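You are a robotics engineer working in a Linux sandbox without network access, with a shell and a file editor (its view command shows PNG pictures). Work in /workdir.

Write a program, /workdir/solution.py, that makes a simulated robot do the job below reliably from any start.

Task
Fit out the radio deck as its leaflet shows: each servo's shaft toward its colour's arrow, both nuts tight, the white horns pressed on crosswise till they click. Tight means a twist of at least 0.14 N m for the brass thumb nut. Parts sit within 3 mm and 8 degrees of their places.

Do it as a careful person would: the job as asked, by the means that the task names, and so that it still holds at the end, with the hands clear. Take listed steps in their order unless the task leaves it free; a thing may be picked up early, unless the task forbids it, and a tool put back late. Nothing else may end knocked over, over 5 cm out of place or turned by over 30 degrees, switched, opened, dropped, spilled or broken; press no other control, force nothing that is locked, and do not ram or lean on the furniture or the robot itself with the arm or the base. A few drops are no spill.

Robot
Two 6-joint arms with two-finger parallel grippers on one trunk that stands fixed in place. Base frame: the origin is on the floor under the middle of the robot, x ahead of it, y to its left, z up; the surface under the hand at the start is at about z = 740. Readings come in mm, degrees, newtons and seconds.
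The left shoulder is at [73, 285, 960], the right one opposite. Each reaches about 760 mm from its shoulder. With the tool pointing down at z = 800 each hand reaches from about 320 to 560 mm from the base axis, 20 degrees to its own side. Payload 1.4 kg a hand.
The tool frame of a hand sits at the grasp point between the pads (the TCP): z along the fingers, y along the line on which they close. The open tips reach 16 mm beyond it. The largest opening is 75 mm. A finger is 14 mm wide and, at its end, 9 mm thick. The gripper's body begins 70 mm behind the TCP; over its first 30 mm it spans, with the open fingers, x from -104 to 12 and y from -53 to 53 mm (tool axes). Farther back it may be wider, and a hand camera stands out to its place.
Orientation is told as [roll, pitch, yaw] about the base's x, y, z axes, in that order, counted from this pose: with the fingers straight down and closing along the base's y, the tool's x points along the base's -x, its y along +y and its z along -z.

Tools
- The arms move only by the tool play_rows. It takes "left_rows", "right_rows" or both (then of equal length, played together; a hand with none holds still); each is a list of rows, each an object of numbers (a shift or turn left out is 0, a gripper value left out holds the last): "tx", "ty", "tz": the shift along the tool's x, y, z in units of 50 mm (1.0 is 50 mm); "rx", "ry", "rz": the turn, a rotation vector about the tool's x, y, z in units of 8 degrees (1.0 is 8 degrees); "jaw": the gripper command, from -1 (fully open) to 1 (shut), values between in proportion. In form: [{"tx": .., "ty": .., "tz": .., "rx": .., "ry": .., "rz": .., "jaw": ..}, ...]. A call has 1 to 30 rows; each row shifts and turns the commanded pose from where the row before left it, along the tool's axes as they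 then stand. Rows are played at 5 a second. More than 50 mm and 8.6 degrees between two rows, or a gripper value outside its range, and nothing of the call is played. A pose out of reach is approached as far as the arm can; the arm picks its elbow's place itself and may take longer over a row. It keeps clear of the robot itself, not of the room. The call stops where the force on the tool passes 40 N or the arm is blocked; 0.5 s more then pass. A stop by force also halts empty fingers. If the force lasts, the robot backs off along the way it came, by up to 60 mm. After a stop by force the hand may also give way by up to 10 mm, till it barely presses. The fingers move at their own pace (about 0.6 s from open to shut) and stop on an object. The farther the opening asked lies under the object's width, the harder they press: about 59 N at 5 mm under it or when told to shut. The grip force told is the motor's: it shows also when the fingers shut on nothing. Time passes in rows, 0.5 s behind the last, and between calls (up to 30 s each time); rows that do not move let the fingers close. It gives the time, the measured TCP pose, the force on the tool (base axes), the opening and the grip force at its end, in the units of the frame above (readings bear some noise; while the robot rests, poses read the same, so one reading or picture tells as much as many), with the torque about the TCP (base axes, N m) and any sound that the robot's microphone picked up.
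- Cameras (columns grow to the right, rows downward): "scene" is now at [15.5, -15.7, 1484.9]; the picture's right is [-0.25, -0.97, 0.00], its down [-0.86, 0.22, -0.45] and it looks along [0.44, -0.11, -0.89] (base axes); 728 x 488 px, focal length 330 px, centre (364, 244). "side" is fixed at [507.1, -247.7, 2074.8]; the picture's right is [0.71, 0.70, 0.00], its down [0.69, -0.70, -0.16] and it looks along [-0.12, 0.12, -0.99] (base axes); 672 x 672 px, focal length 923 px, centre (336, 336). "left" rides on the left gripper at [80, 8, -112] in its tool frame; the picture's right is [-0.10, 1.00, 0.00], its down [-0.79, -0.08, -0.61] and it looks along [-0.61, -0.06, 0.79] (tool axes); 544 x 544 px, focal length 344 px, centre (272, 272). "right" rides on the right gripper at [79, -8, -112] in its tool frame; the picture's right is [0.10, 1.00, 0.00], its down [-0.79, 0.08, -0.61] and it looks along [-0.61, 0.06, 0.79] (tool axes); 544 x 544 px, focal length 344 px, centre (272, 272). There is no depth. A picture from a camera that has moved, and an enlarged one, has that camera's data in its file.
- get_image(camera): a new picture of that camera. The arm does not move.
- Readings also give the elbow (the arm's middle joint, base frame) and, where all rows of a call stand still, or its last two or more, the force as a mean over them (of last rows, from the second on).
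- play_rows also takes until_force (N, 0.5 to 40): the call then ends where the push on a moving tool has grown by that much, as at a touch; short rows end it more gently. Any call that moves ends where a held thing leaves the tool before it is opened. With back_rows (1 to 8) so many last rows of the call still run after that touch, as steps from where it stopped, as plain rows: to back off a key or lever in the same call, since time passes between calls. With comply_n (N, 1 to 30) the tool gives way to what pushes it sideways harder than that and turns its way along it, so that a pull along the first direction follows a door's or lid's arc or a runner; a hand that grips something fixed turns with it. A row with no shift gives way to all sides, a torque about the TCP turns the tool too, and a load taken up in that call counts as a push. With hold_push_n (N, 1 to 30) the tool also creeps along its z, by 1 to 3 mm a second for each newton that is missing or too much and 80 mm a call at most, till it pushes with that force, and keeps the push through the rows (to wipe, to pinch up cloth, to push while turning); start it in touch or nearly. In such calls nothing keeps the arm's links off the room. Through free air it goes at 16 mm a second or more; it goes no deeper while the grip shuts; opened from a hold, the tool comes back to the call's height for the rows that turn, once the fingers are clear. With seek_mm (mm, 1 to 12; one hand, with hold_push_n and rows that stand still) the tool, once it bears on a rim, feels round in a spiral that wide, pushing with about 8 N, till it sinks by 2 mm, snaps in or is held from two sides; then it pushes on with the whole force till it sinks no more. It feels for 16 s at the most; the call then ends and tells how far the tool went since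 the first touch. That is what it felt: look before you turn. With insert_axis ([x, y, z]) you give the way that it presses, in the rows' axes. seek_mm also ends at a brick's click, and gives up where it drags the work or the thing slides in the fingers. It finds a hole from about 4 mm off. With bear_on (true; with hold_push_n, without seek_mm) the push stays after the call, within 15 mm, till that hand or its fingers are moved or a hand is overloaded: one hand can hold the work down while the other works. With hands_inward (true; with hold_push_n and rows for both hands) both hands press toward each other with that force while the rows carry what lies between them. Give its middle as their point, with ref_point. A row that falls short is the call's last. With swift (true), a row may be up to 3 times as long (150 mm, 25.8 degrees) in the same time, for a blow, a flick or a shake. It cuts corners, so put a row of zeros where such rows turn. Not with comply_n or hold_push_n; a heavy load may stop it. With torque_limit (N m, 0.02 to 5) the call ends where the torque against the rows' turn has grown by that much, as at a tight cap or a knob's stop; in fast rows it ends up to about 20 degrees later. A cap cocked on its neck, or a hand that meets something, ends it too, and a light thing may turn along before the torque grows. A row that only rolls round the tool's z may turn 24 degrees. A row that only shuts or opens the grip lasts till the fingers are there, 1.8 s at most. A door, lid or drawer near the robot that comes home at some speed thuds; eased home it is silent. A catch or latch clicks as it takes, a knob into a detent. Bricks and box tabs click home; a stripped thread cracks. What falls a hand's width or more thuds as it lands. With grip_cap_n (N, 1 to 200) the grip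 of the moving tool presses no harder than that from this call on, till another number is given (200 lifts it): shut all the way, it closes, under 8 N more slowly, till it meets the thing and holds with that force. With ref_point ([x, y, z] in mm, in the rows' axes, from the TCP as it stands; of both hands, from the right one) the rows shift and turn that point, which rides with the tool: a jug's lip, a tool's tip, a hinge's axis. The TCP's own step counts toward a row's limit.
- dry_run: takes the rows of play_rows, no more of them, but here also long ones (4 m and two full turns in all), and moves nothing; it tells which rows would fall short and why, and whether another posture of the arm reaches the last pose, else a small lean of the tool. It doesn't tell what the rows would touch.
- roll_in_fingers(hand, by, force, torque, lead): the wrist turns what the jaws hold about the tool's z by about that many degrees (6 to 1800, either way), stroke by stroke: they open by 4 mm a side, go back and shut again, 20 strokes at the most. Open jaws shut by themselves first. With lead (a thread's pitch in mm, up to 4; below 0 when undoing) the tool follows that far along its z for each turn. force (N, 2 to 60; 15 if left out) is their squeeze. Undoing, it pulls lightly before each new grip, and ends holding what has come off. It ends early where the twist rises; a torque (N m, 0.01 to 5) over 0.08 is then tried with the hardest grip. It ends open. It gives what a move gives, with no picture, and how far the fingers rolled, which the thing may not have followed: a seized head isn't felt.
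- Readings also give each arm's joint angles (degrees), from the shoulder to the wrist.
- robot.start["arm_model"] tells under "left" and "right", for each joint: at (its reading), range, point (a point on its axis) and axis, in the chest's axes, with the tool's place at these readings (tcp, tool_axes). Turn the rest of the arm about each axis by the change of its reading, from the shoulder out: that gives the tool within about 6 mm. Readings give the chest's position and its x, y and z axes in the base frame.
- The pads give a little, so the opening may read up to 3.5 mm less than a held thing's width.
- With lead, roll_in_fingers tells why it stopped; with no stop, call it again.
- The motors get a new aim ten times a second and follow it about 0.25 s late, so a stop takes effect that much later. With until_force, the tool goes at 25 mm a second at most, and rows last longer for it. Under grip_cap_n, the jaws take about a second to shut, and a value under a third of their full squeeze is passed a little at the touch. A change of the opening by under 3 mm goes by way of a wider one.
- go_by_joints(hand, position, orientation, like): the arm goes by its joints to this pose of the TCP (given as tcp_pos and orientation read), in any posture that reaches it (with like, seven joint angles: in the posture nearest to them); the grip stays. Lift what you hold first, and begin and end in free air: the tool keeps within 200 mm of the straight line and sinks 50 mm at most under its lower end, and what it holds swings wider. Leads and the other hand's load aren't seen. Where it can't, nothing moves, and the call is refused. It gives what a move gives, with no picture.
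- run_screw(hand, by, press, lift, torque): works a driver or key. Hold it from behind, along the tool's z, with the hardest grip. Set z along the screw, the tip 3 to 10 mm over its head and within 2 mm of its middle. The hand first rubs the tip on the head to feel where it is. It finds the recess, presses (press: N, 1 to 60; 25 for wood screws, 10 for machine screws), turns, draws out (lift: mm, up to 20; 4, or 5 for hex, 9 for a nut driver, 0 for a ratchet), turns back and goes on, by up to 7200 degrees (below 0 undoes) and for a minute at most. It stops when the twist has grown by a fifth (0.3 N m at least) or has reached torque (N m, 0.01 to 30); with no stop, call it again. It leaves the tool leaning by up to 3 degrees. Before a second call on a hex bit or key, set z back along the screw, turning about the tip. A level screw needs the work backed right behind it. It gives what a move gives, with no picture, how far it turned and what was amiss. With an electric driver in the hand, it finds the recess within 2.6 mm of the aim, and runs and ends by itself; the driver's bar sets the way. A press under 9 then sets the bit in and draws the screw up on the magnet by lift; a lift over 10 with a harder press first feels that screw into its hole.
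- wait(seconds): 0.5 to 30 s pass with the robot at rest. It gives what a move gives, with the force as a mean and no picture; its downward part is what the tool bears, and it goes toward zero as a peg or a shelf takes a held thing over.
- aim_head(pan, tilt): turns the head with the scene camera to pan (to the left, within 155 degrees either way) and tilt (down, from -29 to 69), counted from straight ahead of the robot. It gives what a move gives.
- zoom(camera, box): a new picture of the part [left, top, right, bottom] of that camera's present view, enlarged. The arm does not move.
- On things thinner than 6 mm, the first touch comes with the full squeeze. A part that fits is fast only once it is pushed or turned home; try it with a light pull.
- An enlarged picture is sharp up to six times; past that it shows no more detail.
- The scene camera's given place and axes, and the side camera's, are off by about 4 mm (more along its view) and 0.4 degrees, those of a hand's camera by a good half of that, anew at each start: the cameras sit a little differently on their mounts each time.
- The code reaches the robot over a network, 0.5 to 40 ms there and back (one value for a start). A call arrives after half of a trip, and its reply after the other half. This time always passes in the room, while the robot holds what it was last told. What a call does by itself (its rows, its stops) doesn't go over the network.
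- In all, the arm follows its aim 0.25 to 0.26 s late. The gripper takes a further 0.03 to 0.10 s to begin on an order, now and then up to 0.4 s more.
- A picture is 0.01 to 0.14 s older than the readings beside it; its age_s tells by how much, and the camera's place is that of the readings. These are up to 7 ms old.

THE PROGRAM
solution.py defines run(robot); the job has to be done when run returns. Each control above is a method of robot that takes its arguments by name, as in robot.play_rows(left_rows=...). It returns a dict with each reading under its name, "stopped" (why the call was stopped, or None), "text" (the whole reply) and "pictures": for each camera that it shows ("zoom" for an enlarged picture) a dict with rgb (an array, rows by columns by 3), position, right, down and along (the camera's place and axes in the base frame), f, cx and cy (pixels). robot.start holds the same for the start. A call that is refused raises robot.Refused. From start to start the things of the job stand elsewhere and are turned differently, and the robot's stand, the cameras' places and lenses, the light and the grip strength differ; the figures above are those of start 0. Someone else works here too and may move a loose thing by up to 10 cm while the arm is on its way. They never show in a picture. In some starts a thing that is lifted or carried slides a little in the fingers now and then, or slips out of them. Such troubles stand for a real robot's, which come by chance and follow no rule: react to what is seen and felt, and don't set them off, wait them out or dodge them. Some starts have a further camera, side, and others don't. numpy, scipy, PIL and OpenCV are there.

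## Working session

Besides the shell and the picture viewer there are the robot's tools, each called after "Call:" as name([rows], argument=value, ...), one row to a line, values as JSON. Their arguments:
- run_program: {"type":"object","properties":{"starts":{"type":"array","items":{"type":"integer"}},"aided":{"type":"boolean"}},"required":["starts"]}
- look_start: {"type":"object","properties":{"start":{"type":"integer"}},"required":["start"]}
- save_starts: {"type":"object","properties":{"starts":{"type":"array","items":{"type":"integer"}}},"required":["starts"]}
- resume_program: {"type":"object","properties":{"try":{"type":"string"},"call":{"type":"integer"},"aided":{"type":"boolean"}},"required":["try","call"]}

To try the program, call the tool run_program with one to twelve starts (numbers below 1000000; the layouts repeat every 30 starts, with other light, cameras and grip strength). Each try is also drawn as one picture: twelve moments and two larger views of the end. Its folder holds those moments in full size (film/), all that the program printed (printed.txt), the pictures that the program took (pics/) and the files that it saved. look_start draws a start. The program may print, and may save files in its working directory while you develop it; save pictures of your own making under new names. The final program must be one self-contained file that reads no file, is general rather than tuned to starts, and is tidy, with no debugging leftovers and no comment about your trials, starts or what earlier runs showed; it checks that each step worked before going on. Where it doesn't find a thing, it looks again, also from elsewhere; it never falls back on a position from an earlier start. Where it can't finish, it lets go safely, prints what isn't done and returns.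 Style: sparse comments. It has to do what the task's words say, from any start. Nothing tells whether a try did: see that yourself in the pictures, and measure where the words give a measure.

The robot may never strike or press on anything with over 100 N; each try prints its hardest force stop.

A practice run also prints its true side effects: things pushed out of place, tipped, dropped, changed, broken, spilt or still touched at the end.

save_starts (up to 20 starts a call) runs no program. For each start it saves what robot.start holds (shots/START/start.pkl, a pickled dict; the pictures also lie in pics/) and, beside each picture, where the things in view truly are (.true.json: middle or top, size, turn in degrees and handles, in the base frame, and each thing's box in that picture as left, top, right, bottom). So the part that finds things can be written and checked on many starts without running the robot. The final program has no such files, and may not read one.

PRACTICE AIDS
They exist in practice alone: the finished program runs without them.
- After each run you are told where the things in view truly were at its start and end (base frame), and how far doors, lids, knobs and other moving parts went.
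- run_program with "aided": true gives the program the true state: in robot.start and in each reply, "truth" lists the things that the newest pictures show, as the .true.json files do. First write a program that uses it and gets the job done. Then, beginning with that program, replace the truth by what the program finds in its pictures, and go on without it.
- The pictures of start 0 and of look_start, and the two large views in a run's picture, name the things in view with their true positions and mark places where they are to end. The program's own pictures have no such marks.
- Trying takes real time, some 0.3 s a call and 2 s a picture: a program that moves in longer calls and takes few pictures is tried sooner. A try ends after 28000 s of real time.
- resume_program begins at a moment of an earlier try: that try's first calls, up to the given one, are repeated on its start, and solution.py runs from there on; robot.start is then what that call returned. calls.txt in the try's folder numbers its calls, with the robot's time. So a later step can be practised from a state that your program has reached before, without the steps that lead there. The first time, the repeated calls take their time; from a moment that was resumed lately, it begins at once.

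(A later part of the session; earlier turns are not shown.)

Call:
run_program(starts=[0,1,3,4,5,10,14,16,18,22])

```text
start 0: the program ran to its end; ended at 970 s after 671 calls; force stops 0; side effects: none; picture: runs/022_start0/film.png
truly, at the start (base frame, mm): plywood deck middle [300.0, -43.0, 781.0], turned 91.0 degrees; red servo middle [420.0, -208.0, 763.0], turned -118.0 degrees; yellow servo middle [465.0, 100.0, 763.0], turned -3.0 degrees; green servo middle [437.0, -119.0, 763.0], turned 1.0 degrees; blue radio battery middle [293.0, -344.0, 752.0], turned 121.0 degrees; grey receiver middle [318.0, -258.0, 752.0], turned -69.0 degrees; black clamp strap middle [495.0, -284.0, 747.0], turned -102.0 degrees; white servo horn middle [484.0, -16.0, 745.0], turned 77.0 degrees; white servo horn middle [542.0, -172.0, 757.0], turned 113.0 degrees; white servo horn middle [405.0, -293.0, 745.0], turned -154.0 degrees; brass thumb nut middle [504.0, -370.0, 745.0], turned 162.0 degrees; brass thumb nut middle [433.0, -359.0, 745.0], turned 64.0 degrees; red nose cone middle [350.0, 240.0, 871.0], turned -90.0 degrees; broken black propeller middle [350.0, 250.0, 843.0], turned -90.0 degrees; horn holder middle [540.0, -100.0, 748.0], turned -90.0 degrees; orange propeller middle [515.0, 230.0, 771.0], turned -90.0 degrees
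truly, at the end (base frame, mm): plywood deck middle [300.0, -43.0, 781.0], turned 91.0 degrees; red servo middle [302.0, -114.0, 781.0], turned 91.0 degrees; yellow servo middle [300.0, -73.0, 781.0], turned -89.0 degrees; green servo middle [300.0, -31.0, 781.0], turned 91.0 degrees; blue radio battery middle [319.0, 25.0, 796.0], turned 90.0 degrees; grey receiver middle [281.0, 25.0, 796.0], turned -89.0 degrees; black clamp strap middle [299.0, 26.0, 815.0], turned -90.0 degrees; white servo horn middle [310.0, -73.0, 804.0], turned 89.0 degrees; white servo horn middle [292.0, -114.0, 804.0], turned 91.0 degrees; white servo horn middle [290.0, -31.0, 804.0], turned 91.0 degrees; brass thumb nut middle [348.0, 26.0, 819.0], turned 68.0 degrees; brass thumb nut middle [252.0, 25.0, 819.0], turned -107.0 degrees; red nose cone middle [350.0, 240.0, 871.0], turned -90.0 degrees
t 1104 613 fingers do not get down beside the horn|671 The radio deck is fitted out.

start 1: the program ran to its end; ended at 461 s after 400 calls; force stops 0; side effects: radio battery on the floor; picture: runs/022_start1/film.png
truly, at the start (base frame, mm): plywood deck middle [319.0, -169.0, 781.0], turned -86.0 degrees; red servo middle [451.0, -207.0, 763.0], turned 32.0 degrees; yellow servo middle [476.0, -61.0, 763.0], turned 78.0 degrees; green servo middle [429.0, 91.0, 763.0], turned -8.0 degrees; blue radio battery middle [273.0, -376.0, 752.0], turned -85.0 degrees; grey receiver middle [547.0, -354.0, 752.0], turned -57.0 degrees; black clamp strap middle [493.0, -274.0, 747.0], turned -88.0 degrees; white servo horn middle [471.0, 9.0, 745.0], turned 126.0 degrees; white servo horn middle [429.0, -145.0, 745.0], turned 59.0 degrees; white servo horn middle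 [319.0, -339.0, 745.0], turned -70.0 degrees; brass thumb nut middle [219.0, -335.0, 745.0], turned -37.0 degrees; brass thumb nut middle [449.0, -374.0, 745.0], turned 65.0 degrees; red nose cone middle [350.0, 240.0, 871.0], turned -90.0 degrees; broken black propeller middle [350.0, 250.0, 843.0], turned -90.0 degrees; horn holder middle [540.0, -100.0, 748.0], turned -90.0 degrees; orange propeller middle [515.0, 230.0, 771.0], turned -90.0 degrees
truly, at the end (base frame, mm): plywood deck middle [319.0, -169.0, 781.0], turned -86.0 degrees; red servo middle [315.0, -97.0, 781.0], turned -86.0 degrees; yellow servo middle [317.0, -139.0, 781.0], turned 93.0 degrees; green servo middle [320.0, -181.0, 781.0], turned -87.0 degrees; blue radio battery middle [-236.0, 120.0, 12.0], turned 143.0 degrees; grey receiver middle [343.0, -236.0, 796.0], turned -86.0 degrees; black clamp strap middle [493.0, -274.0, 747.0], turned -88.0 degrees; white servo horn middle [471.0, 9.0, 745.0], turned 126.0 degrees; white servo horn middle [429.0, -145.0, 745.0], turned 59.0 degrees; white servo horn middle [319.0, -339.0, 745.0], turned -70.0 degrees; brass thumb nut middle [219.0, -335.0, 745.0], turned -37.0 degrees; brass thumb nut middle [449.0, -374.0, 745.0], turned 65.0 degrees; red nose cone middle [350.0, 240.0, 871.0], turned -90.0 degrees
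t 537 no battery was found|283 TROUBLE no battery was found|321 TROUBLE no battery was found|359 TROUBLE no battery was found|397 TROUBLE no battery was found|397 Stopped: no battery was found|400 Not done: battery, strap, nut by the receiver, nut by the battery, horn on the green servo, horn on the yellow servo, horn on the red servo

start 3: the program ran to its end; ended at 224 s after 193 calls; force stops 0; side effects: none; picture: runs/022_start3/film.png
truly, at the start (base frame, mm): plywood deck middle [270.0, -184.0, 781.0], turned -90.0 degrees; red servo middle [429.0, -227.0, 763.0], turned -91.0 degrees; yellow servo middle [279.0, -374.0, 763.0], turned -123.0 degrees; green servo middle [368.0, -11.0, 763.0], turned -108.0 degrees; blue radio battery middle [190.0, -377.0, 752.0], turned 63.0 degrees; grey receiver middle [307.0, -432.0, 752.0], turned 20.0 degrees; black clamp strap middle [429.0, -288.0, 747.0], turned -94.0 degrees; white servo horn middle [492.0, -386.0, 745.0], turned -14.0 degrees; white servo horn middle [493.0, -433.0, 745.0], turned -101.0 degrees; white servo horn middle [395.0, -127.0, 745.0], turned -54.0 degrees; brass thumb nut middle [419.0, -371.0, 745.0], turned 161.0 degrees; brass thumb nut middle [450.0, -426.0, 745.0], turned -62.0 degrees; red nose cone middle [300.0, 190.0, 871.0], turned -90.0 degrees; broken black propeller middle [300.0, 200.0, 843.0], turned -90.0 degrees; orange propeller middle [465.0, 180.0, 771.0], turned -90.0 degrees; propeller holder middle [465.0, 180.0, 759.0], turned -90.0 degrees
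truly, at the end (base frame, mm): plywood deck middle [270.0, -184.0, 781.0], turned -90.0 degrees; red servo middle [271.0, -112.0, 781.0], turned -90.0 degrees; yellow servo middle [271.0, -154.0, 781.0], turned 90.0 degrees; green servo middle [269.0, -196.0, 781.0], turned -91.0 degrees; blue radio battery middle [190.0, -377.0, 752.0], turned 63.0 degrees; grey receiver middle [288.0, -253.0, 796.0], turned 90.0 degrees; black clamp strap middle [429.0, -288.0, 747.0], turned -94.0 degrees; white servo horn middle [492.0, -386.0, 745.0], turned -14.0 degrees; white servo horn middle [493.0, -433.0, 745.0], turned -101.0 degrees; white servo horn middle [395.0, -127.0, 745.0], turned -54.0 degrees; brass thumb nut middle [419.0, -371.0, 745.0], turned 161.0 degrees; brass thumb nut middle [450.0, -426.0, 745.0], turned -62.0 degrees; red nose cone middle [300.0, 190.0, 871.0], turned -90.0 degrees; broken black propeller middle [300.0, 200.0, 843.0], turned -90.0 degrees
t 320 E the right arm was stopped on its way|184 right arm was stopped on its way|190 right arm was stopped on its way|190 Stopped: the right arm was stopped on its way|193 Not done: battery, strap, nut by the receiver, nut by the battery, horn on the green servo, horn on the yellow servo, horn on the red servo

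start 4: the program ran to its end; ended at 1571 s after 1126 calls; force stops 0; side effects: none; picture: runs/022_start4/film.png
truly, at the start (base frame, mm): plywood deck middle [375.0, -179.0, 781.0], turned 88.0 degrees; red servo middle [583.0, 38.0, 763.0], turned 18.0 degrees; yellow servo middle [377.0, 30.0, 763.0], turned -171.0 degrees; green servo middle [507.0, -187.0, 763.0], turned 31.0 degrees; blue radio battery middle [440.0, -368.0, 752.0], turned 25.0 degrees; grey receiver middle [566.0, -410.0, 752.0], turned 23.0 degrees; black clamp strap middle [555.0, -264.0, 747.0], turned -68.0 degrees; white servo horn middle [498.0, 67.0, 745.0], turned -154.0 degrees; white servo horn middle [556.0, -268.0, 759.0], turned 125.0 degrees; white servo horn middle [578.0, -343.0, 745.0], turned -113.0 degrees; brass thumb nut middle [515.0, -353.0, 745.0], turned -136.0 degrees; brass thumb nut middle [350.0, -346.0, 745.0], turned 71.0 degrees; red nose cone middle [400.0, 240.0, 871.0], turned -90.0 degrees; broken black propeller middle [400.0, 250.0, 843.0], turned -90.0 degrees; horn holder middle [590.0, -100.0, 748.0], turned -90.0 degrees; orange propeller middle [565.0, 230.0, 771.0], turned -90.0 degrees
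truly, at the end (base frame, mm): plywood deck middle [374.0, -178.0, 781.0], turned 88.0 degrees; red servo middle [373.0, -250.0, 781.0], turned 88.0 degrees; yellow servo middle [374.0, -208.0, 781.0], turned -92.0 degrees; green servo middle [375.0, -166.0, 781.0], turned 88.0 degrees; blue radio battery middle [396.0, -111.0, 796.0], turned -92.0 degrees; grey receiver middle [358.0, -109.0, 796.0], turned -92.0 degrees; black clamp strap middle [376.0, -110.0, 815.0], turned -92.0 degrees; white servo horn middle [498.0, 67.0, 745.0], turned -154.0 degrees; white servo horn middle [621.0, -339.0, 746.0], turned -21.0 degrees; white servo horn middle [487.0, -304.0, 746.0], turned -15.0 degrees; brass thumb nut middle [425.0, -112.0, 819.0], turned 117.0 degrees; brass thumb nut middle [329.0, -109.0, 819.0], turned 169.0 degrees
t 1927  was stopped on its way|946 TROUBLE there is less room at the horn than it seemed|1040 horn is not where it was|1123 TROUBLE there is less room at the horn than it seemed|1123 Stopped: there is less room at the horn than it seemed|1126 Not done: horn on the green servo, horn on the yellow servo, horn on the red servo

start 5: the program ran to its end; ended at 1780 s after 1415 calls; force stops 0; side effects: none; picture: runs/022_start5/film.png
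truly, at the start (base frame, mm): plywood deck middle [410.0, -172.0, 781.0], turned -97.0 degrees; red servo middle [602.0, 43.0, 763.0], turned 90.0 degrees; yellow servo middle [447.0, 14.0, 763.0], turned 155.0 degrees; green servo middle [536.0, -45.0, 763.0], turned -170.0 degrees; blue radio battery middle [489.0, -339.0, 752.0], turned -31.0 degrees; grey receiver middle [562.0, -371.0, 752.0], turned -111.0 degrees; black clamp strap middle [566.0, -194.0, 747.0], turned -31.0 degrees; white servo horn middle [540.0, -157.0, 745.0], turned -60.0 degrees; white servo horn middle [639.0, -315.0, 745.0], turned -34.0 degrees; white servo horn middle [525.0, 43.0, 745.0], turned -139.0 degrees; brass thumb nut middle [356.0, -384.0, 745.0], turned 89.0 degrees; brass thumb nut middle [510.0, -407.0, 745.0], turned -71.0 degrees; red nose cone middle [450.0, 240.0, 871.0], turned -90.0 degrees; broken black propeller middle [450.0, 250.0, 843.0], turned -90.0 degrees; horn holder middle [640.0, -100.0, 748.0], turned -90.0 degrees; orange propeller middle [615.0, 230.0, 771.0], turned -90.0 degrees
truly, at the end (base frame, mm): plywood deck middle [410.0, -173.0, 781.0], turned -97.0 degrees; red servo middle [420.0, -101.0, 781.0], turned -97.0 degrees; yellow servo middle [414.0, -142.0, 781.0], turned 82.0 degrees; green servo middle [409.0, -184.0, 781.0], turned -97.0 degrees; blue radio battery middle [383.0, -237.0, 796.0], turned -98.0 degrees; grey receiver middle [421.0, -242.0, 796.0], turned -97.0 degrees; black clamp strap middle [401.0, -241.0, 815.0], turned -98.0 degrees; white servo horn middle [419.0, -185.0, 804.0], turned -98.0 degrees; white servo horn middle [430.0, -102.0, 804.0], turned 82.0 degrees; white servo horn middle [404.0, -141.0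, 804.0], turned 82.0 degrees; brass thumb nut middle [449.0, -246.0, 819.0], turned 152.0 degrees; brass thumb nut middle [354.0, -234.0, 819.0], turned 58.0 degrees
t 2045  it seemed|419 fingers do not get down beside the nut|439 deck is not where it was|759 horn on the green servo does not sit in its place|1139 horn does not go in|1225 TROUBLE there is less room at the horn than it seemed|1415 Not done: horn on the green servo, horn on the red servo

start 10: the program ran to its end; ended at 855 s after 596 calls; force stops 0; side effects: none; picture: runs/022_start10/film.png
truly, at the start (base frame, mm): plywood deck middle [323.0, -80.0, 781.0], turned -99.0 degrees; red servo middle [261.0, -307.0, 763.0], turned 93.0 degrees; yellow servo middle [408.0, 88.0, 763.0], turned 64.0 degrees; green servo middle [477.0, -180.0, 763.0], turned -177.0 degrees; blue radio battery middle [252.0, -253.0, 752.0], turned 129.0 degrees; grey receiver middle [536.0, -323.0, 752.0], turned -177.0 degrees; black clamp strap middle [496.0, -248.0, 747.0], turned -91.0 degrees; white servo horn middle [351.0, -291.0, 745.0], turned 22.0 degrees; white servo horn middle [420.0, -299.0, 745.0], turned 105.0 degrees; white servo horn middle [439.0, -45.0, 745.0], turned -7.0 degrees; brass thumb nut middle [338.0, -337.0, 745.0], turned -156.0 degrees; brass thumb nut middle [430.0, -364.0, 745.0], turned -88.0 degrees; red nose cone middle [350.0, 240.0, 871.0], turned -90.0 degrees; broken black propeller middle [350.0, 250.0, 843.0], turned -90.0 degrees; horn holder middle [540.0, -100.0, 748.0], turned -90.0 degrees; orange propeller middle [515.0, 230.0, 771.0], turned -90.0 degrees
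truly, at the end (base frame, mm): plywood deck middle [323.0, -80.0, 781.0], turned -99.0 degrees; red servo middle [333.0, -8.0, 781.0], turned -99.0 degrees; yellow servo middle [327.0, -50.0, 781.0], turned 82.0 degrees; green servo middle [321.0, -92.0, 781.0], turned -99.0 degrees; blue radio battery middle [294.0, -144.0, 796.0], turned 81.0 degrees; grey receiver middle [332.0, -150.0, 796.0], turned 81.0 degrees; black clamp strap middle [312.0, -148.0, 815.0], turned -99.0 degrees; white servo horn middle [331.0, -93.0, 804.0], turned 81.0 degrees; white servo horn middle [317.0, -49.0, 804.0], turned 81.0 degrees; white servo horn middle [343.0, -10.0, 804.0], turned -98.0 degrees; brass thumb nut middle [360.0, -155.0, 819.0], turned -81.0 degrees; brass thumb nut middle [265.0, -140.0, 819.0], turned 153.0 degrees; red nose cone middle [350.0, 240.0, 871.0], turned -90.0 degrees
t 1001 596 The radio deck is fitted out.

start 14: the program ran to its end; ended at 940 s after 643 calls; force stops 0; side effects: none; picture: runs/022_start14/film.png
truly, at the start (base frame, mm): plywood deck middle [348.0, -33.0, 781.0], turned 98.0 degrees; red servo middle [513.0, -359.0, 763.0], turned -136.0 degrees; yellow servo middle [516.0, 84.0, 763.0], turned 9.0 degrees; green servo middle [448.0, -206.0, 763.0], turned -12.0 degrees; blue radio battery middle [434.0, -285.0, 752.0], turned -3.0 degrees; grey receiver middle [263.0, -329.0, 752.0], turned 78.0 degrees; black clamp strap middle [493.0, -108.0, 747.0], turned -178.0 degrees; white servo horn middle [455.0, -334.0, 745.0], turned -78.0 degrees; white servo horn middle [464.0, 94.0, 745.0], turned 178.0 degrees; white servo horn middle [507.0, -293.0, 745.0], turned 7.0 degrees; brass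 thumb nut middle [504.0, -248.0, 745.0], turned 136.0 degrees; brass thumb nut middle [380.0, -349.0, 745.0], turned -83.0 degrees; red nose cone middle [350.0, 240.0, 871.0], turned -90.0 degrees; broken black propeller middle [350.0, 250.0, 843.0], turned -90.0 degrees; orange propeller middle [515.0, 230.0, 771.0], turned -90.0 degrees; horn holder middle [540.0, -100.0, 748.0], turned -90.0 degrees
truly, at the end (base frame, mm): plywood deck middle [348.0, -33.0, 781.0], turned 98.0 degrees; red servo middle [357.0, -105.0, 781.0], turned 97.0 degrees; yellow servo middle [351.0, -63.0, 781.0], turned -83.0 degrees; green servo middle [346.0, -21.0, 781.0], turned 98.0 degrees; blue radio battery middle [358.0, 37.0, 796.0], turned -83.0 degrees; grey receiver middle [320.0, 32.0, 796.0], turned 97.0 degrees; black clamp strap middle [338.0, 35.0, 815.0], turned 97.0 degrees; white servo horn middle [336.0, -22.0, 804.0], turned -82.0 degrees; white servo horn middle [347.0, -106.0, 804.0], turned -84.0 degrees; white servo horn middle [361.0, -62.0, 804.0], turned -82.0 degrees; brass thumb nut middle [386.0, 41.0, 819.0], turned 64.0 degrees; brass thumb nut middle [291.0, 28.0, 819.0], turned 46.0 degrees; red nose cone middle [350.0, 240.0, 871.0], turned -90.0 degrees
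t 1058 643 Not done: horn on the red servo

start 16: the program ran to its end; ended at 642 s after 439 calls; force stops 0; side effects: none; picture: runs/022_start16/film.png
truly, at the start (base frame, mm): plywood deck middle [318.0, -162.0, 781.0], turned -83.0 degrees; red servo middle [434.0, -139.0, 763.0], turned 163.0 degrees; yellow servo middle [354.0, 111.0, 763.0], turned -39.0 degrees; green servo middle [457.0, -263.0, 763.0], turned -66.0 degrees; blue radio battery middle [296.0, -404.0, 752.0], turned -96.0 degrees; grey receiver middle [371.0, -397.0, 752.0], turned -128.0 degrees; black clamp strap middle [549.0, -278.0, 747.0], turned -178.0 degrees; white servo horn middle [291.0, 54.0, 745.0], turned -43.0 degrees; white servo horn middle [444.0, 12.0, 745.0], turned -175.0 degrees; white servo horn middle [382.0, -327.0, 745.0], turned -72.0 degrees; brass thumb nut middle [319.0, -322.0, 745.0], turned -49.0 degrees; brass thumb nut middle [518.0, 27.0, 745.0], turned -28.0 degrees; red nose cone middle [350.0, 240.0, 871.0], turned -90.0 degrees; broken black propeller middle [350.0, 250.0, 843.0], turned -90.0 degrees; horn holder middle [540.0, -100.0, 748.0], turned -90.0 degrees; orange propeller middle [515.0, 230.0, 771.0], turned -90.0 degrees
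truly, at the end (base frame, mm): plywood deck middle [318.0, -161.0, 781.0], turned -82.0 degrees; red servo middle [309.0, -90.0, 781.0], turned -83.0 degrees; yellow servo middle [314.0, -132.0, 781.0], turned 98.0 degrees; green servo middle [319.0, -174.0, 781.0], turned -83.0 degrees; blue radio battery middle [308.0, -232.0, 796.0], turned 97.0 degrees; grey receiver middle [346.0, -227.0, 796.0], turned 97.0 degrees; black clamp strap middle [327.0, -228.0, 815.0], turned 98.0 degrees; white servo horn middle [291.0, 54.0, 745.0], turned -43.0 degrees; white servo horn middle [444.0, 12.0, 745.0], turned -175.0 degrees; white servo horn middle [382.0, -327.0, 745.0], turned -72.0 degrees; brass thumb nut middle [374.0, -223.0, 820.0], turned -114.0 degrees; brass thumb nut middle [518.0, 26.0, 745.0], turned -28.0 degrees; red nose cone middle [350.0, 240.0, 871.0], turned -90.0 degrees
t 814 LE there is less room at the nut than it seemed|429 nut is not where it was|436 TROUBLE there is less room at the nut than it seemed|436 Stopped: there is less room at the nut than it seemed|439 Not done: nut by the receiver, nut by the battery, horn on the green servo, horn on the yellow servo, horn on the red servo

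start 18: the program ran to its end; ended at 902 s after 626 calls; force stops 0; side effects: none; picture: runs/022_start18/film.png
truly, at the start (base frame, mm): plywood deck middle [359.0, -223.0, 781.0], turned -93.0 degrees; red servo middle [473.0, 21.0, 763.0], turned -2.0 degrees; yellow servo middle [499.0, -89.0, 763.0], turned 95.0 degrees; green servo middle [408.0, -23.0, 763.0], turned -119.0 degrees; blue radio battery middle [306.0, -390.0, 752.0], turned 27.0 degrees; grey receiver middle [546.0, -433.0, 752.0], turned -151.0 degrees; black clamp strap middle [517.0, -305.0, 747.0], turned -56.0 degrees; white servo horn middle [529.0, -212.0, 745.0], turned -55.0 degrees; white servo horn middle [518.0, -140.0, 745.0], turned 94.0 degrees; white servo horn middle [477.0, -217.0, 745.0], turned 32.0 degrees; brass thumb nut middle [465.0, -408.0, 745.0], turned -97.0 degrees; brass thumb nut middle [392.0, -415.0, 745.0], turned -25.0 degrees; red nose cone middle [400.0, 190.0, 871.0], turned -90.0 degrees; broken black propeller middle [400.0, 200.0, 843.0], turned -90.0 degrees; orange propeller middle [565.0, 180.0, 771.0], turned -90.0 degrees; propeller holder middle [565.0, 180.0, 759.0], turned -90.0 degrees
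truly, at the end (base frame, mm): plywood deck middle [359.0, -223.0, 781.0], turned -93.0 degrees; red servo middle [363.0, -151.0, 781.0], turned -93.0 degrees; yellow servo middle [361.0, -193.0, 781.0], turned 87.0 degrees; green servo middle [358.0, -235.0, 781.0], turned -92.0 degrees; blue radio battery middle [336.0, -290.0, 796.0], turned 87.0 degrees; grey receiver middle [375.0, -292.0, 796.0], turned 87.0 degrees; black clamp strap middle [356.0, -292.0, 815.0], turned -93.0 degrees; white servo horn middle [373.0, -152.0, 804.0], turned -93.0 degrees; white servo horn middle [351.0, -192.0, 804.0], turned 88.0 degrees; white servo horn middle [368.0, -236.0, 804.0], turned 88.0 degrees; brass thumb nut middle [307.0, -289.0, 819.0], turned 134.0 degrees; brass thumb nut middle [403.0, -294.0, 819.0], turned 4.0 degrees
t 1054 626 The radio deck is fitted out.

start 22: the program ran to its end; ended at 1592 s after 1182 calls; force stops 0; side effects: none; picture: runs/022_start22/film.png
truly, at the start (base frame, mm): plywood deck middle [382.0, -83.0, 781.0], turned 96.0 degrees; red servo middle [516.0, -137.0, 763.0], turned -99.0 degrees; yellow servo middle [465.0, 94.0, 763.0], turned -96.0 degrees; green servo middle [497.0, -3.0, 763.0], turned 9.0 degrees; blue radio battery middle [350.0, -273.0, 752.0], turned -19.0 degrees; grey receiver middle [429.0, -310.0, 752.0], turned 6.0 degrees; black clamp strap middle [506.0, -264.0, 747.0], turned -86.0 degrees; white servo horn middle [508.0, -336.0, 745.0], turned 153.0 degrees; white servo horn middle [371.0, -371.0, 745.0], turned -163.0 degrees; white servo horn middle [493.0, -227.0, 745.0], turned -2.0 degrees; brass thumb nut middle [320.0, -402.0, 745.0], turned -81.0 degrees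; brass thumb nut middle [283.0, -304.0, 745.0], turned 58.0 degrees; red nose cone middle [400.0, 240.0, 871.0], turned -90.0 degrees; broken black propeller middle [400.0, 250.0, 843.0], turned -90.0 degrees; horn holder middle [590.0, -100.0, 748.0], turned -90.0 degrees; orange propeller middle [565.0, 230.0, 771.0], turned -90.0 degrees
truly, at the end (base frame, mm): plywood deck middle [382.0, -83.0, 781.0], turned 96.0 degrees; red servo middle [388.0, -155.0, 781.0], turned 96.0 degrees; yellow servo middle [385.0, -113.0, 781.0], turned -84.0 degrees; green servo middle [381.0, -71.0, 781.0], turned 96.0 degrees; blue radio battery middle [394.0, -13.0, 796.0], turned -85.0 degrees; grey receiver middle [357.0, -17.0, 796.0], turned -84.0 degrees; black clamp strap middle [376.0, -15.0, 815.0], turned -85.0 degrees; white servo horn middle [371.0, -72.0, 804.0], turned 95.0 degrees; white servo horn middle [378.0, -156.0, 804.0], turned -84.0 degrees; white servo horn middle [395.0, -112.0, 804.0], turned 96.0 degrees; brass thumb nut middle [423.0, -11.0, 819.0], turned -154.0 degrees; brass thumb nut middle [328.0, -20.0, 819.0], turned -178.0 degrees
t 2023 emed|581 deck is not where it was|719 horn on the red servo does not sit in its place|810 TROUBLE no horn was found|904 TROUBLE no horn was found|996 TROUBLE no horn was found|1089 TROUBLE no horn was found|1179 TROUBLE no horn was found|1179 Stopped: no horn was found|1182 Not done: horn on the red servo
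```

```bash
cd /workdir; wc -l src/*.py; ls runs | tail -30; cat dev/lg.sh dev/mk.sh
```

```text
  129 src/a_geom.py
   69 src/b_models.py
  176 src/c_vision.py
   48 src/d_kin.py
  182 src/e_arm.py
   65 src/f_room.py
   80 src/g_parts.py
  160 src/h_bench.py
  284 src/i_find.py
  115 src/j_hands.py
  217 src/k_job.py
 1525 total
017_start39
017_start9
018_start39
018_start9
019_start0
019_start13
019_start17
019_start25
020_start11
020_start13
020_start19
020_start23
020_start25
020_start4
020_start6
020_start8
021_start1
021_start16
021_start2
021_start7
022_start0
022_start1
022_start10
022_start14
022_start16
022_start18
022_start22
022_start3
022_start4
022_start5
#!/bin/bash
sed "s/play_rows //; s/'right_rows'/R/; s/'left_rows'/L/; s/the force on the tool changed by as much as was asked; the commanded pose now lies on the row's line, as far along as the tool got/FORCE/" /workdir/runs/$1/log.txt | cut -c1-${2:-420}
#!/bin/bash
cd /workdir; cat src/[a-y]_*.py "$@" > solution.py; python -m py_compile solution.py && rm -rf __pycache__
```

```bash
cd /workdir; cat src/a_geom.py src/b_models.py
```

```text
"""Fits out the radio deck: servos, receiver and battery, strap, thumb nuts, horns."""
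import itertools

import cv2
import numpy as np
from scipy.optimize import least_squares
from scipy.spatial import ConvexHull
from scipy.spatial.transform import Rotation

TABLE = 740.0
DOWN = np.diag([-1.0, 1.0, -1.0])


# ---------------------------------------------------------------- poses

def frame(p=(0, 0, 0), R=np.eye(3)):
    T = np.eye(4)
    T[:3, :3], T[:3, 3] = R, p
    return T


def turn(axis, degrees):
    return cv2.Rodrigues(np.radians(degrees) * np.asarray(axis, float))[0]


def flat(x=0.0, y=0.0, z=0.0, yaw=0.0):
    return frame((x, y, z), turn((0, 0, 1), yaw))


def inv(T):
    return frame(-T[:3, :3].T @ T[:3, 3], T[:3, :3].T)


def apply(T, P):
    return np.asarray(P, float) @ T[:3, :3].T + T[:3, 3]


def step(v):
    """The pose for a shift (mm) and a rotation vector (degrees)."""
    return frame(v[:3], turn(v[3:], 1))


def offset(T):
    return np.r_[T[:3, 3], Rotation.from_matrix(T[:3, :3]).as_rotvec(degrees=True)]


def shifted(T, d):
    return frame(T[:3, 3] + d, T[:3, :3])


def raised(T, dz):
    return shifted(T, (0, 0, dz))


def yaw_of(T):
    return np.degrees(np.arctan2(T[1, 0] - T[0, 1], T[0, 0] + T[1, 1]))


def tilt_of(T):
    return np.degrees(np.arccos(np.clip(abs(T[2, 2]), 0, 1)))


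def wrap(a, period=360):
    return (a + period / 2) % period - period / 2


def norm(v):
    return np.linalg.norm(v, axis=-1)


# ---------------------------------------------------------------- shapes

class Solid:
    """A convex piece. One without a colour only hides others; a mark is flat and hides nothing."""

    def __init__(self, points, colour=None, mark=False):
        self.points = np.asarray(points, float)
        self.colour, self.mark = colour, mark
        hull = ConvexHull(self.points)
        eq = hull.equations
        self.planes = eq[np.unique(eq.round(4), axis=0, return_index=True)[1]]
        edges = []
        for i, corners in enumerate(hull.simplices):
            for k, j in enumerate(hull.neighbors[i]):
                if j > i and eq[i, :3] @ eq[j, :3] < 0.9999:
                    a, b = self.points[np.delete(corners, k)]
                    edges.append([a, b, eq[i, :3], eq[j, :3]])
        self.edges = np.array(edges)
        self.middle = self.points.mean(0)

    def span(self, origin, rays, margin=0.0):
        """Where the rays enter and leave it, in multiples of their length."""
        n, d = self.planes[:, :3], self.planes[:, 3] - margin
        slope = rays @ n.T
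        slope[np.abs(slope) < 1e-9] = 1e-9
        t = -(n @ origin + d) / slope
        return np.where(slope < 0, t, -np.inf).max(1), np.where(slope > 0, t, np.inf).min(1)

    def gap(self, P):
        return (P @ self.planes[:, :3].T + self.planes[:, 3]).max(-1)


def rect(w, h, x=0.0, y=0.0):
    return np.array([[-w, -h], [w, -h], [w, h], [-w, h]]) / 2 + (x, y)


def disc(r, x=0.0, y=0.0, n=20):
    a = np.arange(n) * 2 * np.pi / n
    return np.c_[x + r * np.cos(a), y + r * np.sin(a)]


def loft(*layers, colour=None, mark=False):
    return Solid(np.vstack([np.c_[outline, np.full(len(outline), z)] for outline, z in layers]), colour, mark)


def prism(outline, z0, z1, colour=None):
    return loft((outline, z0), (outline, z1), colour=colour)


def block(w, h, z0, z1, x=0.0, y=0.0, colour=None):
    return prism(rect(w, h, x, y), z0, z1, colour)


def mark(outline, z, colour):
    return loft((outline, z), (outline, z + 0.04), colour=colour, mark=True)


def mirrored(quarter):
    return np.vstack([np.multiply(quarter, s) for s in ((1, 1), (1, -1), (-1, 1), (-1, -1))])


SLOTS = {"green": (12.0, 1), "yellow": (-30.0, -1), "red": (-72.0, 1)}
BED_X, BED_Y, STUD_Y = 68.0, 19.0, 48.0
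DECK_TOP, STUD_TOP = 44.0, 82.0


def deck_shape():
    top = DECK_TOP
    shape = [block(224, 130, 0, 8), block(210, 119.9, top - 4.1, top, colour="wood"),
             mark(rect(40, 17.9, BED_X, -BED_Y), top + 0.2, "blue"), mark(rect(40, 17.9, BED_X, BED_Y), top + 0.2, "grey")]
    for colour, (x, side) in SLOTS.items():
        shape.append(mark(rect(20.85, 40.8, x), top, "black"))
        shape.append(mark([(x - 8.9, 30.1 * side), (x + 8.9, 30.1 * side), (x, 45.9 * side)], top + 0.2, colour))
    for side in (-1, 1):
        shape.append(prism(disc(2.5, BED_X, side * STUD_Y, 8), top, STUD_TOP))
        for end in (-1, 1):
            x, y = BED_X + 26.1 * end, side * BED_Y
            shape.append(block(2.8, 31, top, top + 5.7, x, y, "black"))
            shape += [block(12.5, 2.8, top, top + 5.7, x - 7.6 * end, y + dy, "black") for dy in (-14.1, 14.1)]
    return shape


def servo_shape(colour):
    shape = [loft((rect(20, 40), 5.7), (rect(20, 40), 35.2), (rect(18, 38), 36.2), colour=colour),
             block(20, 40, 0, 5.7, colour="black"),
             prism(disc(8.25, 0, 10), 36.2, 39.1, "black"),
             loft((disc(2.9, 0, 10, 12), 39.1), (disc(2.9, 0, 10, 12), 43.5), (disc(1.3, 0, 10, 12), 46)),
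             mark(rect(17.1, 17.1, 0, -9.3), 36.3, "white"),
             mark(rect(10.2, 5.5, 0, -12.9), 36.4, "black")]
    for end in (-1, 1):
        shape.append(block(18, 7, 24.5, 27, 0, 23.5 * end, colour))
        shape += [mark(disc(2.5, x, 23.9 * end, 10), 27.3, "black") for x in (-5, 5)]
    return shape


def box_shape(colour):
    return [loft((rect(48, 24), 0.8), (rect(48, 24), 22.8), (rect(45.6, 21.6), 24), colour=colour),
            mark(rect(40.1, 18.05), 24.1, "white")]


def strap_shape():
    return [prism(mirrored([(8, 55), (5, 58)]), 0, 6, "black"), block(15.4, 28, 6, 14, colour="black"),
            *[mark(disc(3.25, 0, y, 12), 6, "grey") for y in (-STUD_Y, STUD_Y)]]


def horn_shape():
    return [prism(mirrored([(0.6, 6.1), (16.4, 3.2), (17.6, 2.6), (18, 1.3)]), 5.9, 9.5, "white"),
            prism(disc(5.7), 0, 5.9), mark(disc(1.85, n=10), 9.5, "black"),
            *[mark(disc(0.8, x * end, 0, 6), 9.5, "black") for x in (8.4, 12.04, 15.68) for end in (-1, 1)]]


def nut_shape():
    return [loft(*[(disc(r, n=24), z) for r, z in ((10, 0), (10.8, 0.8), (10.8, 9.3), (10.3, 10.1))], colour="yellow"),
            mark(disc(5.02, n=14), 10.1, "grey")]


def finger_shape(side):
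    """In the tool's frame, with the pad at y = 0."""
    def piece(*layers, colour=None):
        return Solid([(x, y * side, z) for z, x0, x1, y0, y1 in layers for x in (x0, x1) for y in (y0, y1)], colour)
    return [piece((16, -6.2, 4.9, 0.55, 2.5), (15, -6.9, 5.6, 0.15, 2.9), (-60, -71.4, 5, 2.5, 16.8), colour="black"),
            piece((-9, -25, 6, 3, 7), (-52, -60, 6, 4, 26))]


DECK = deck_shape()
HOLDER = [block(4, 4, 12, 17), block(36, 170, 0, 12, colour="wood")]
FINGERS = {side: finger_shape(side) for side in (-1, 1)}
PALM = [block(108, 130, -200, -53, -46)]
```

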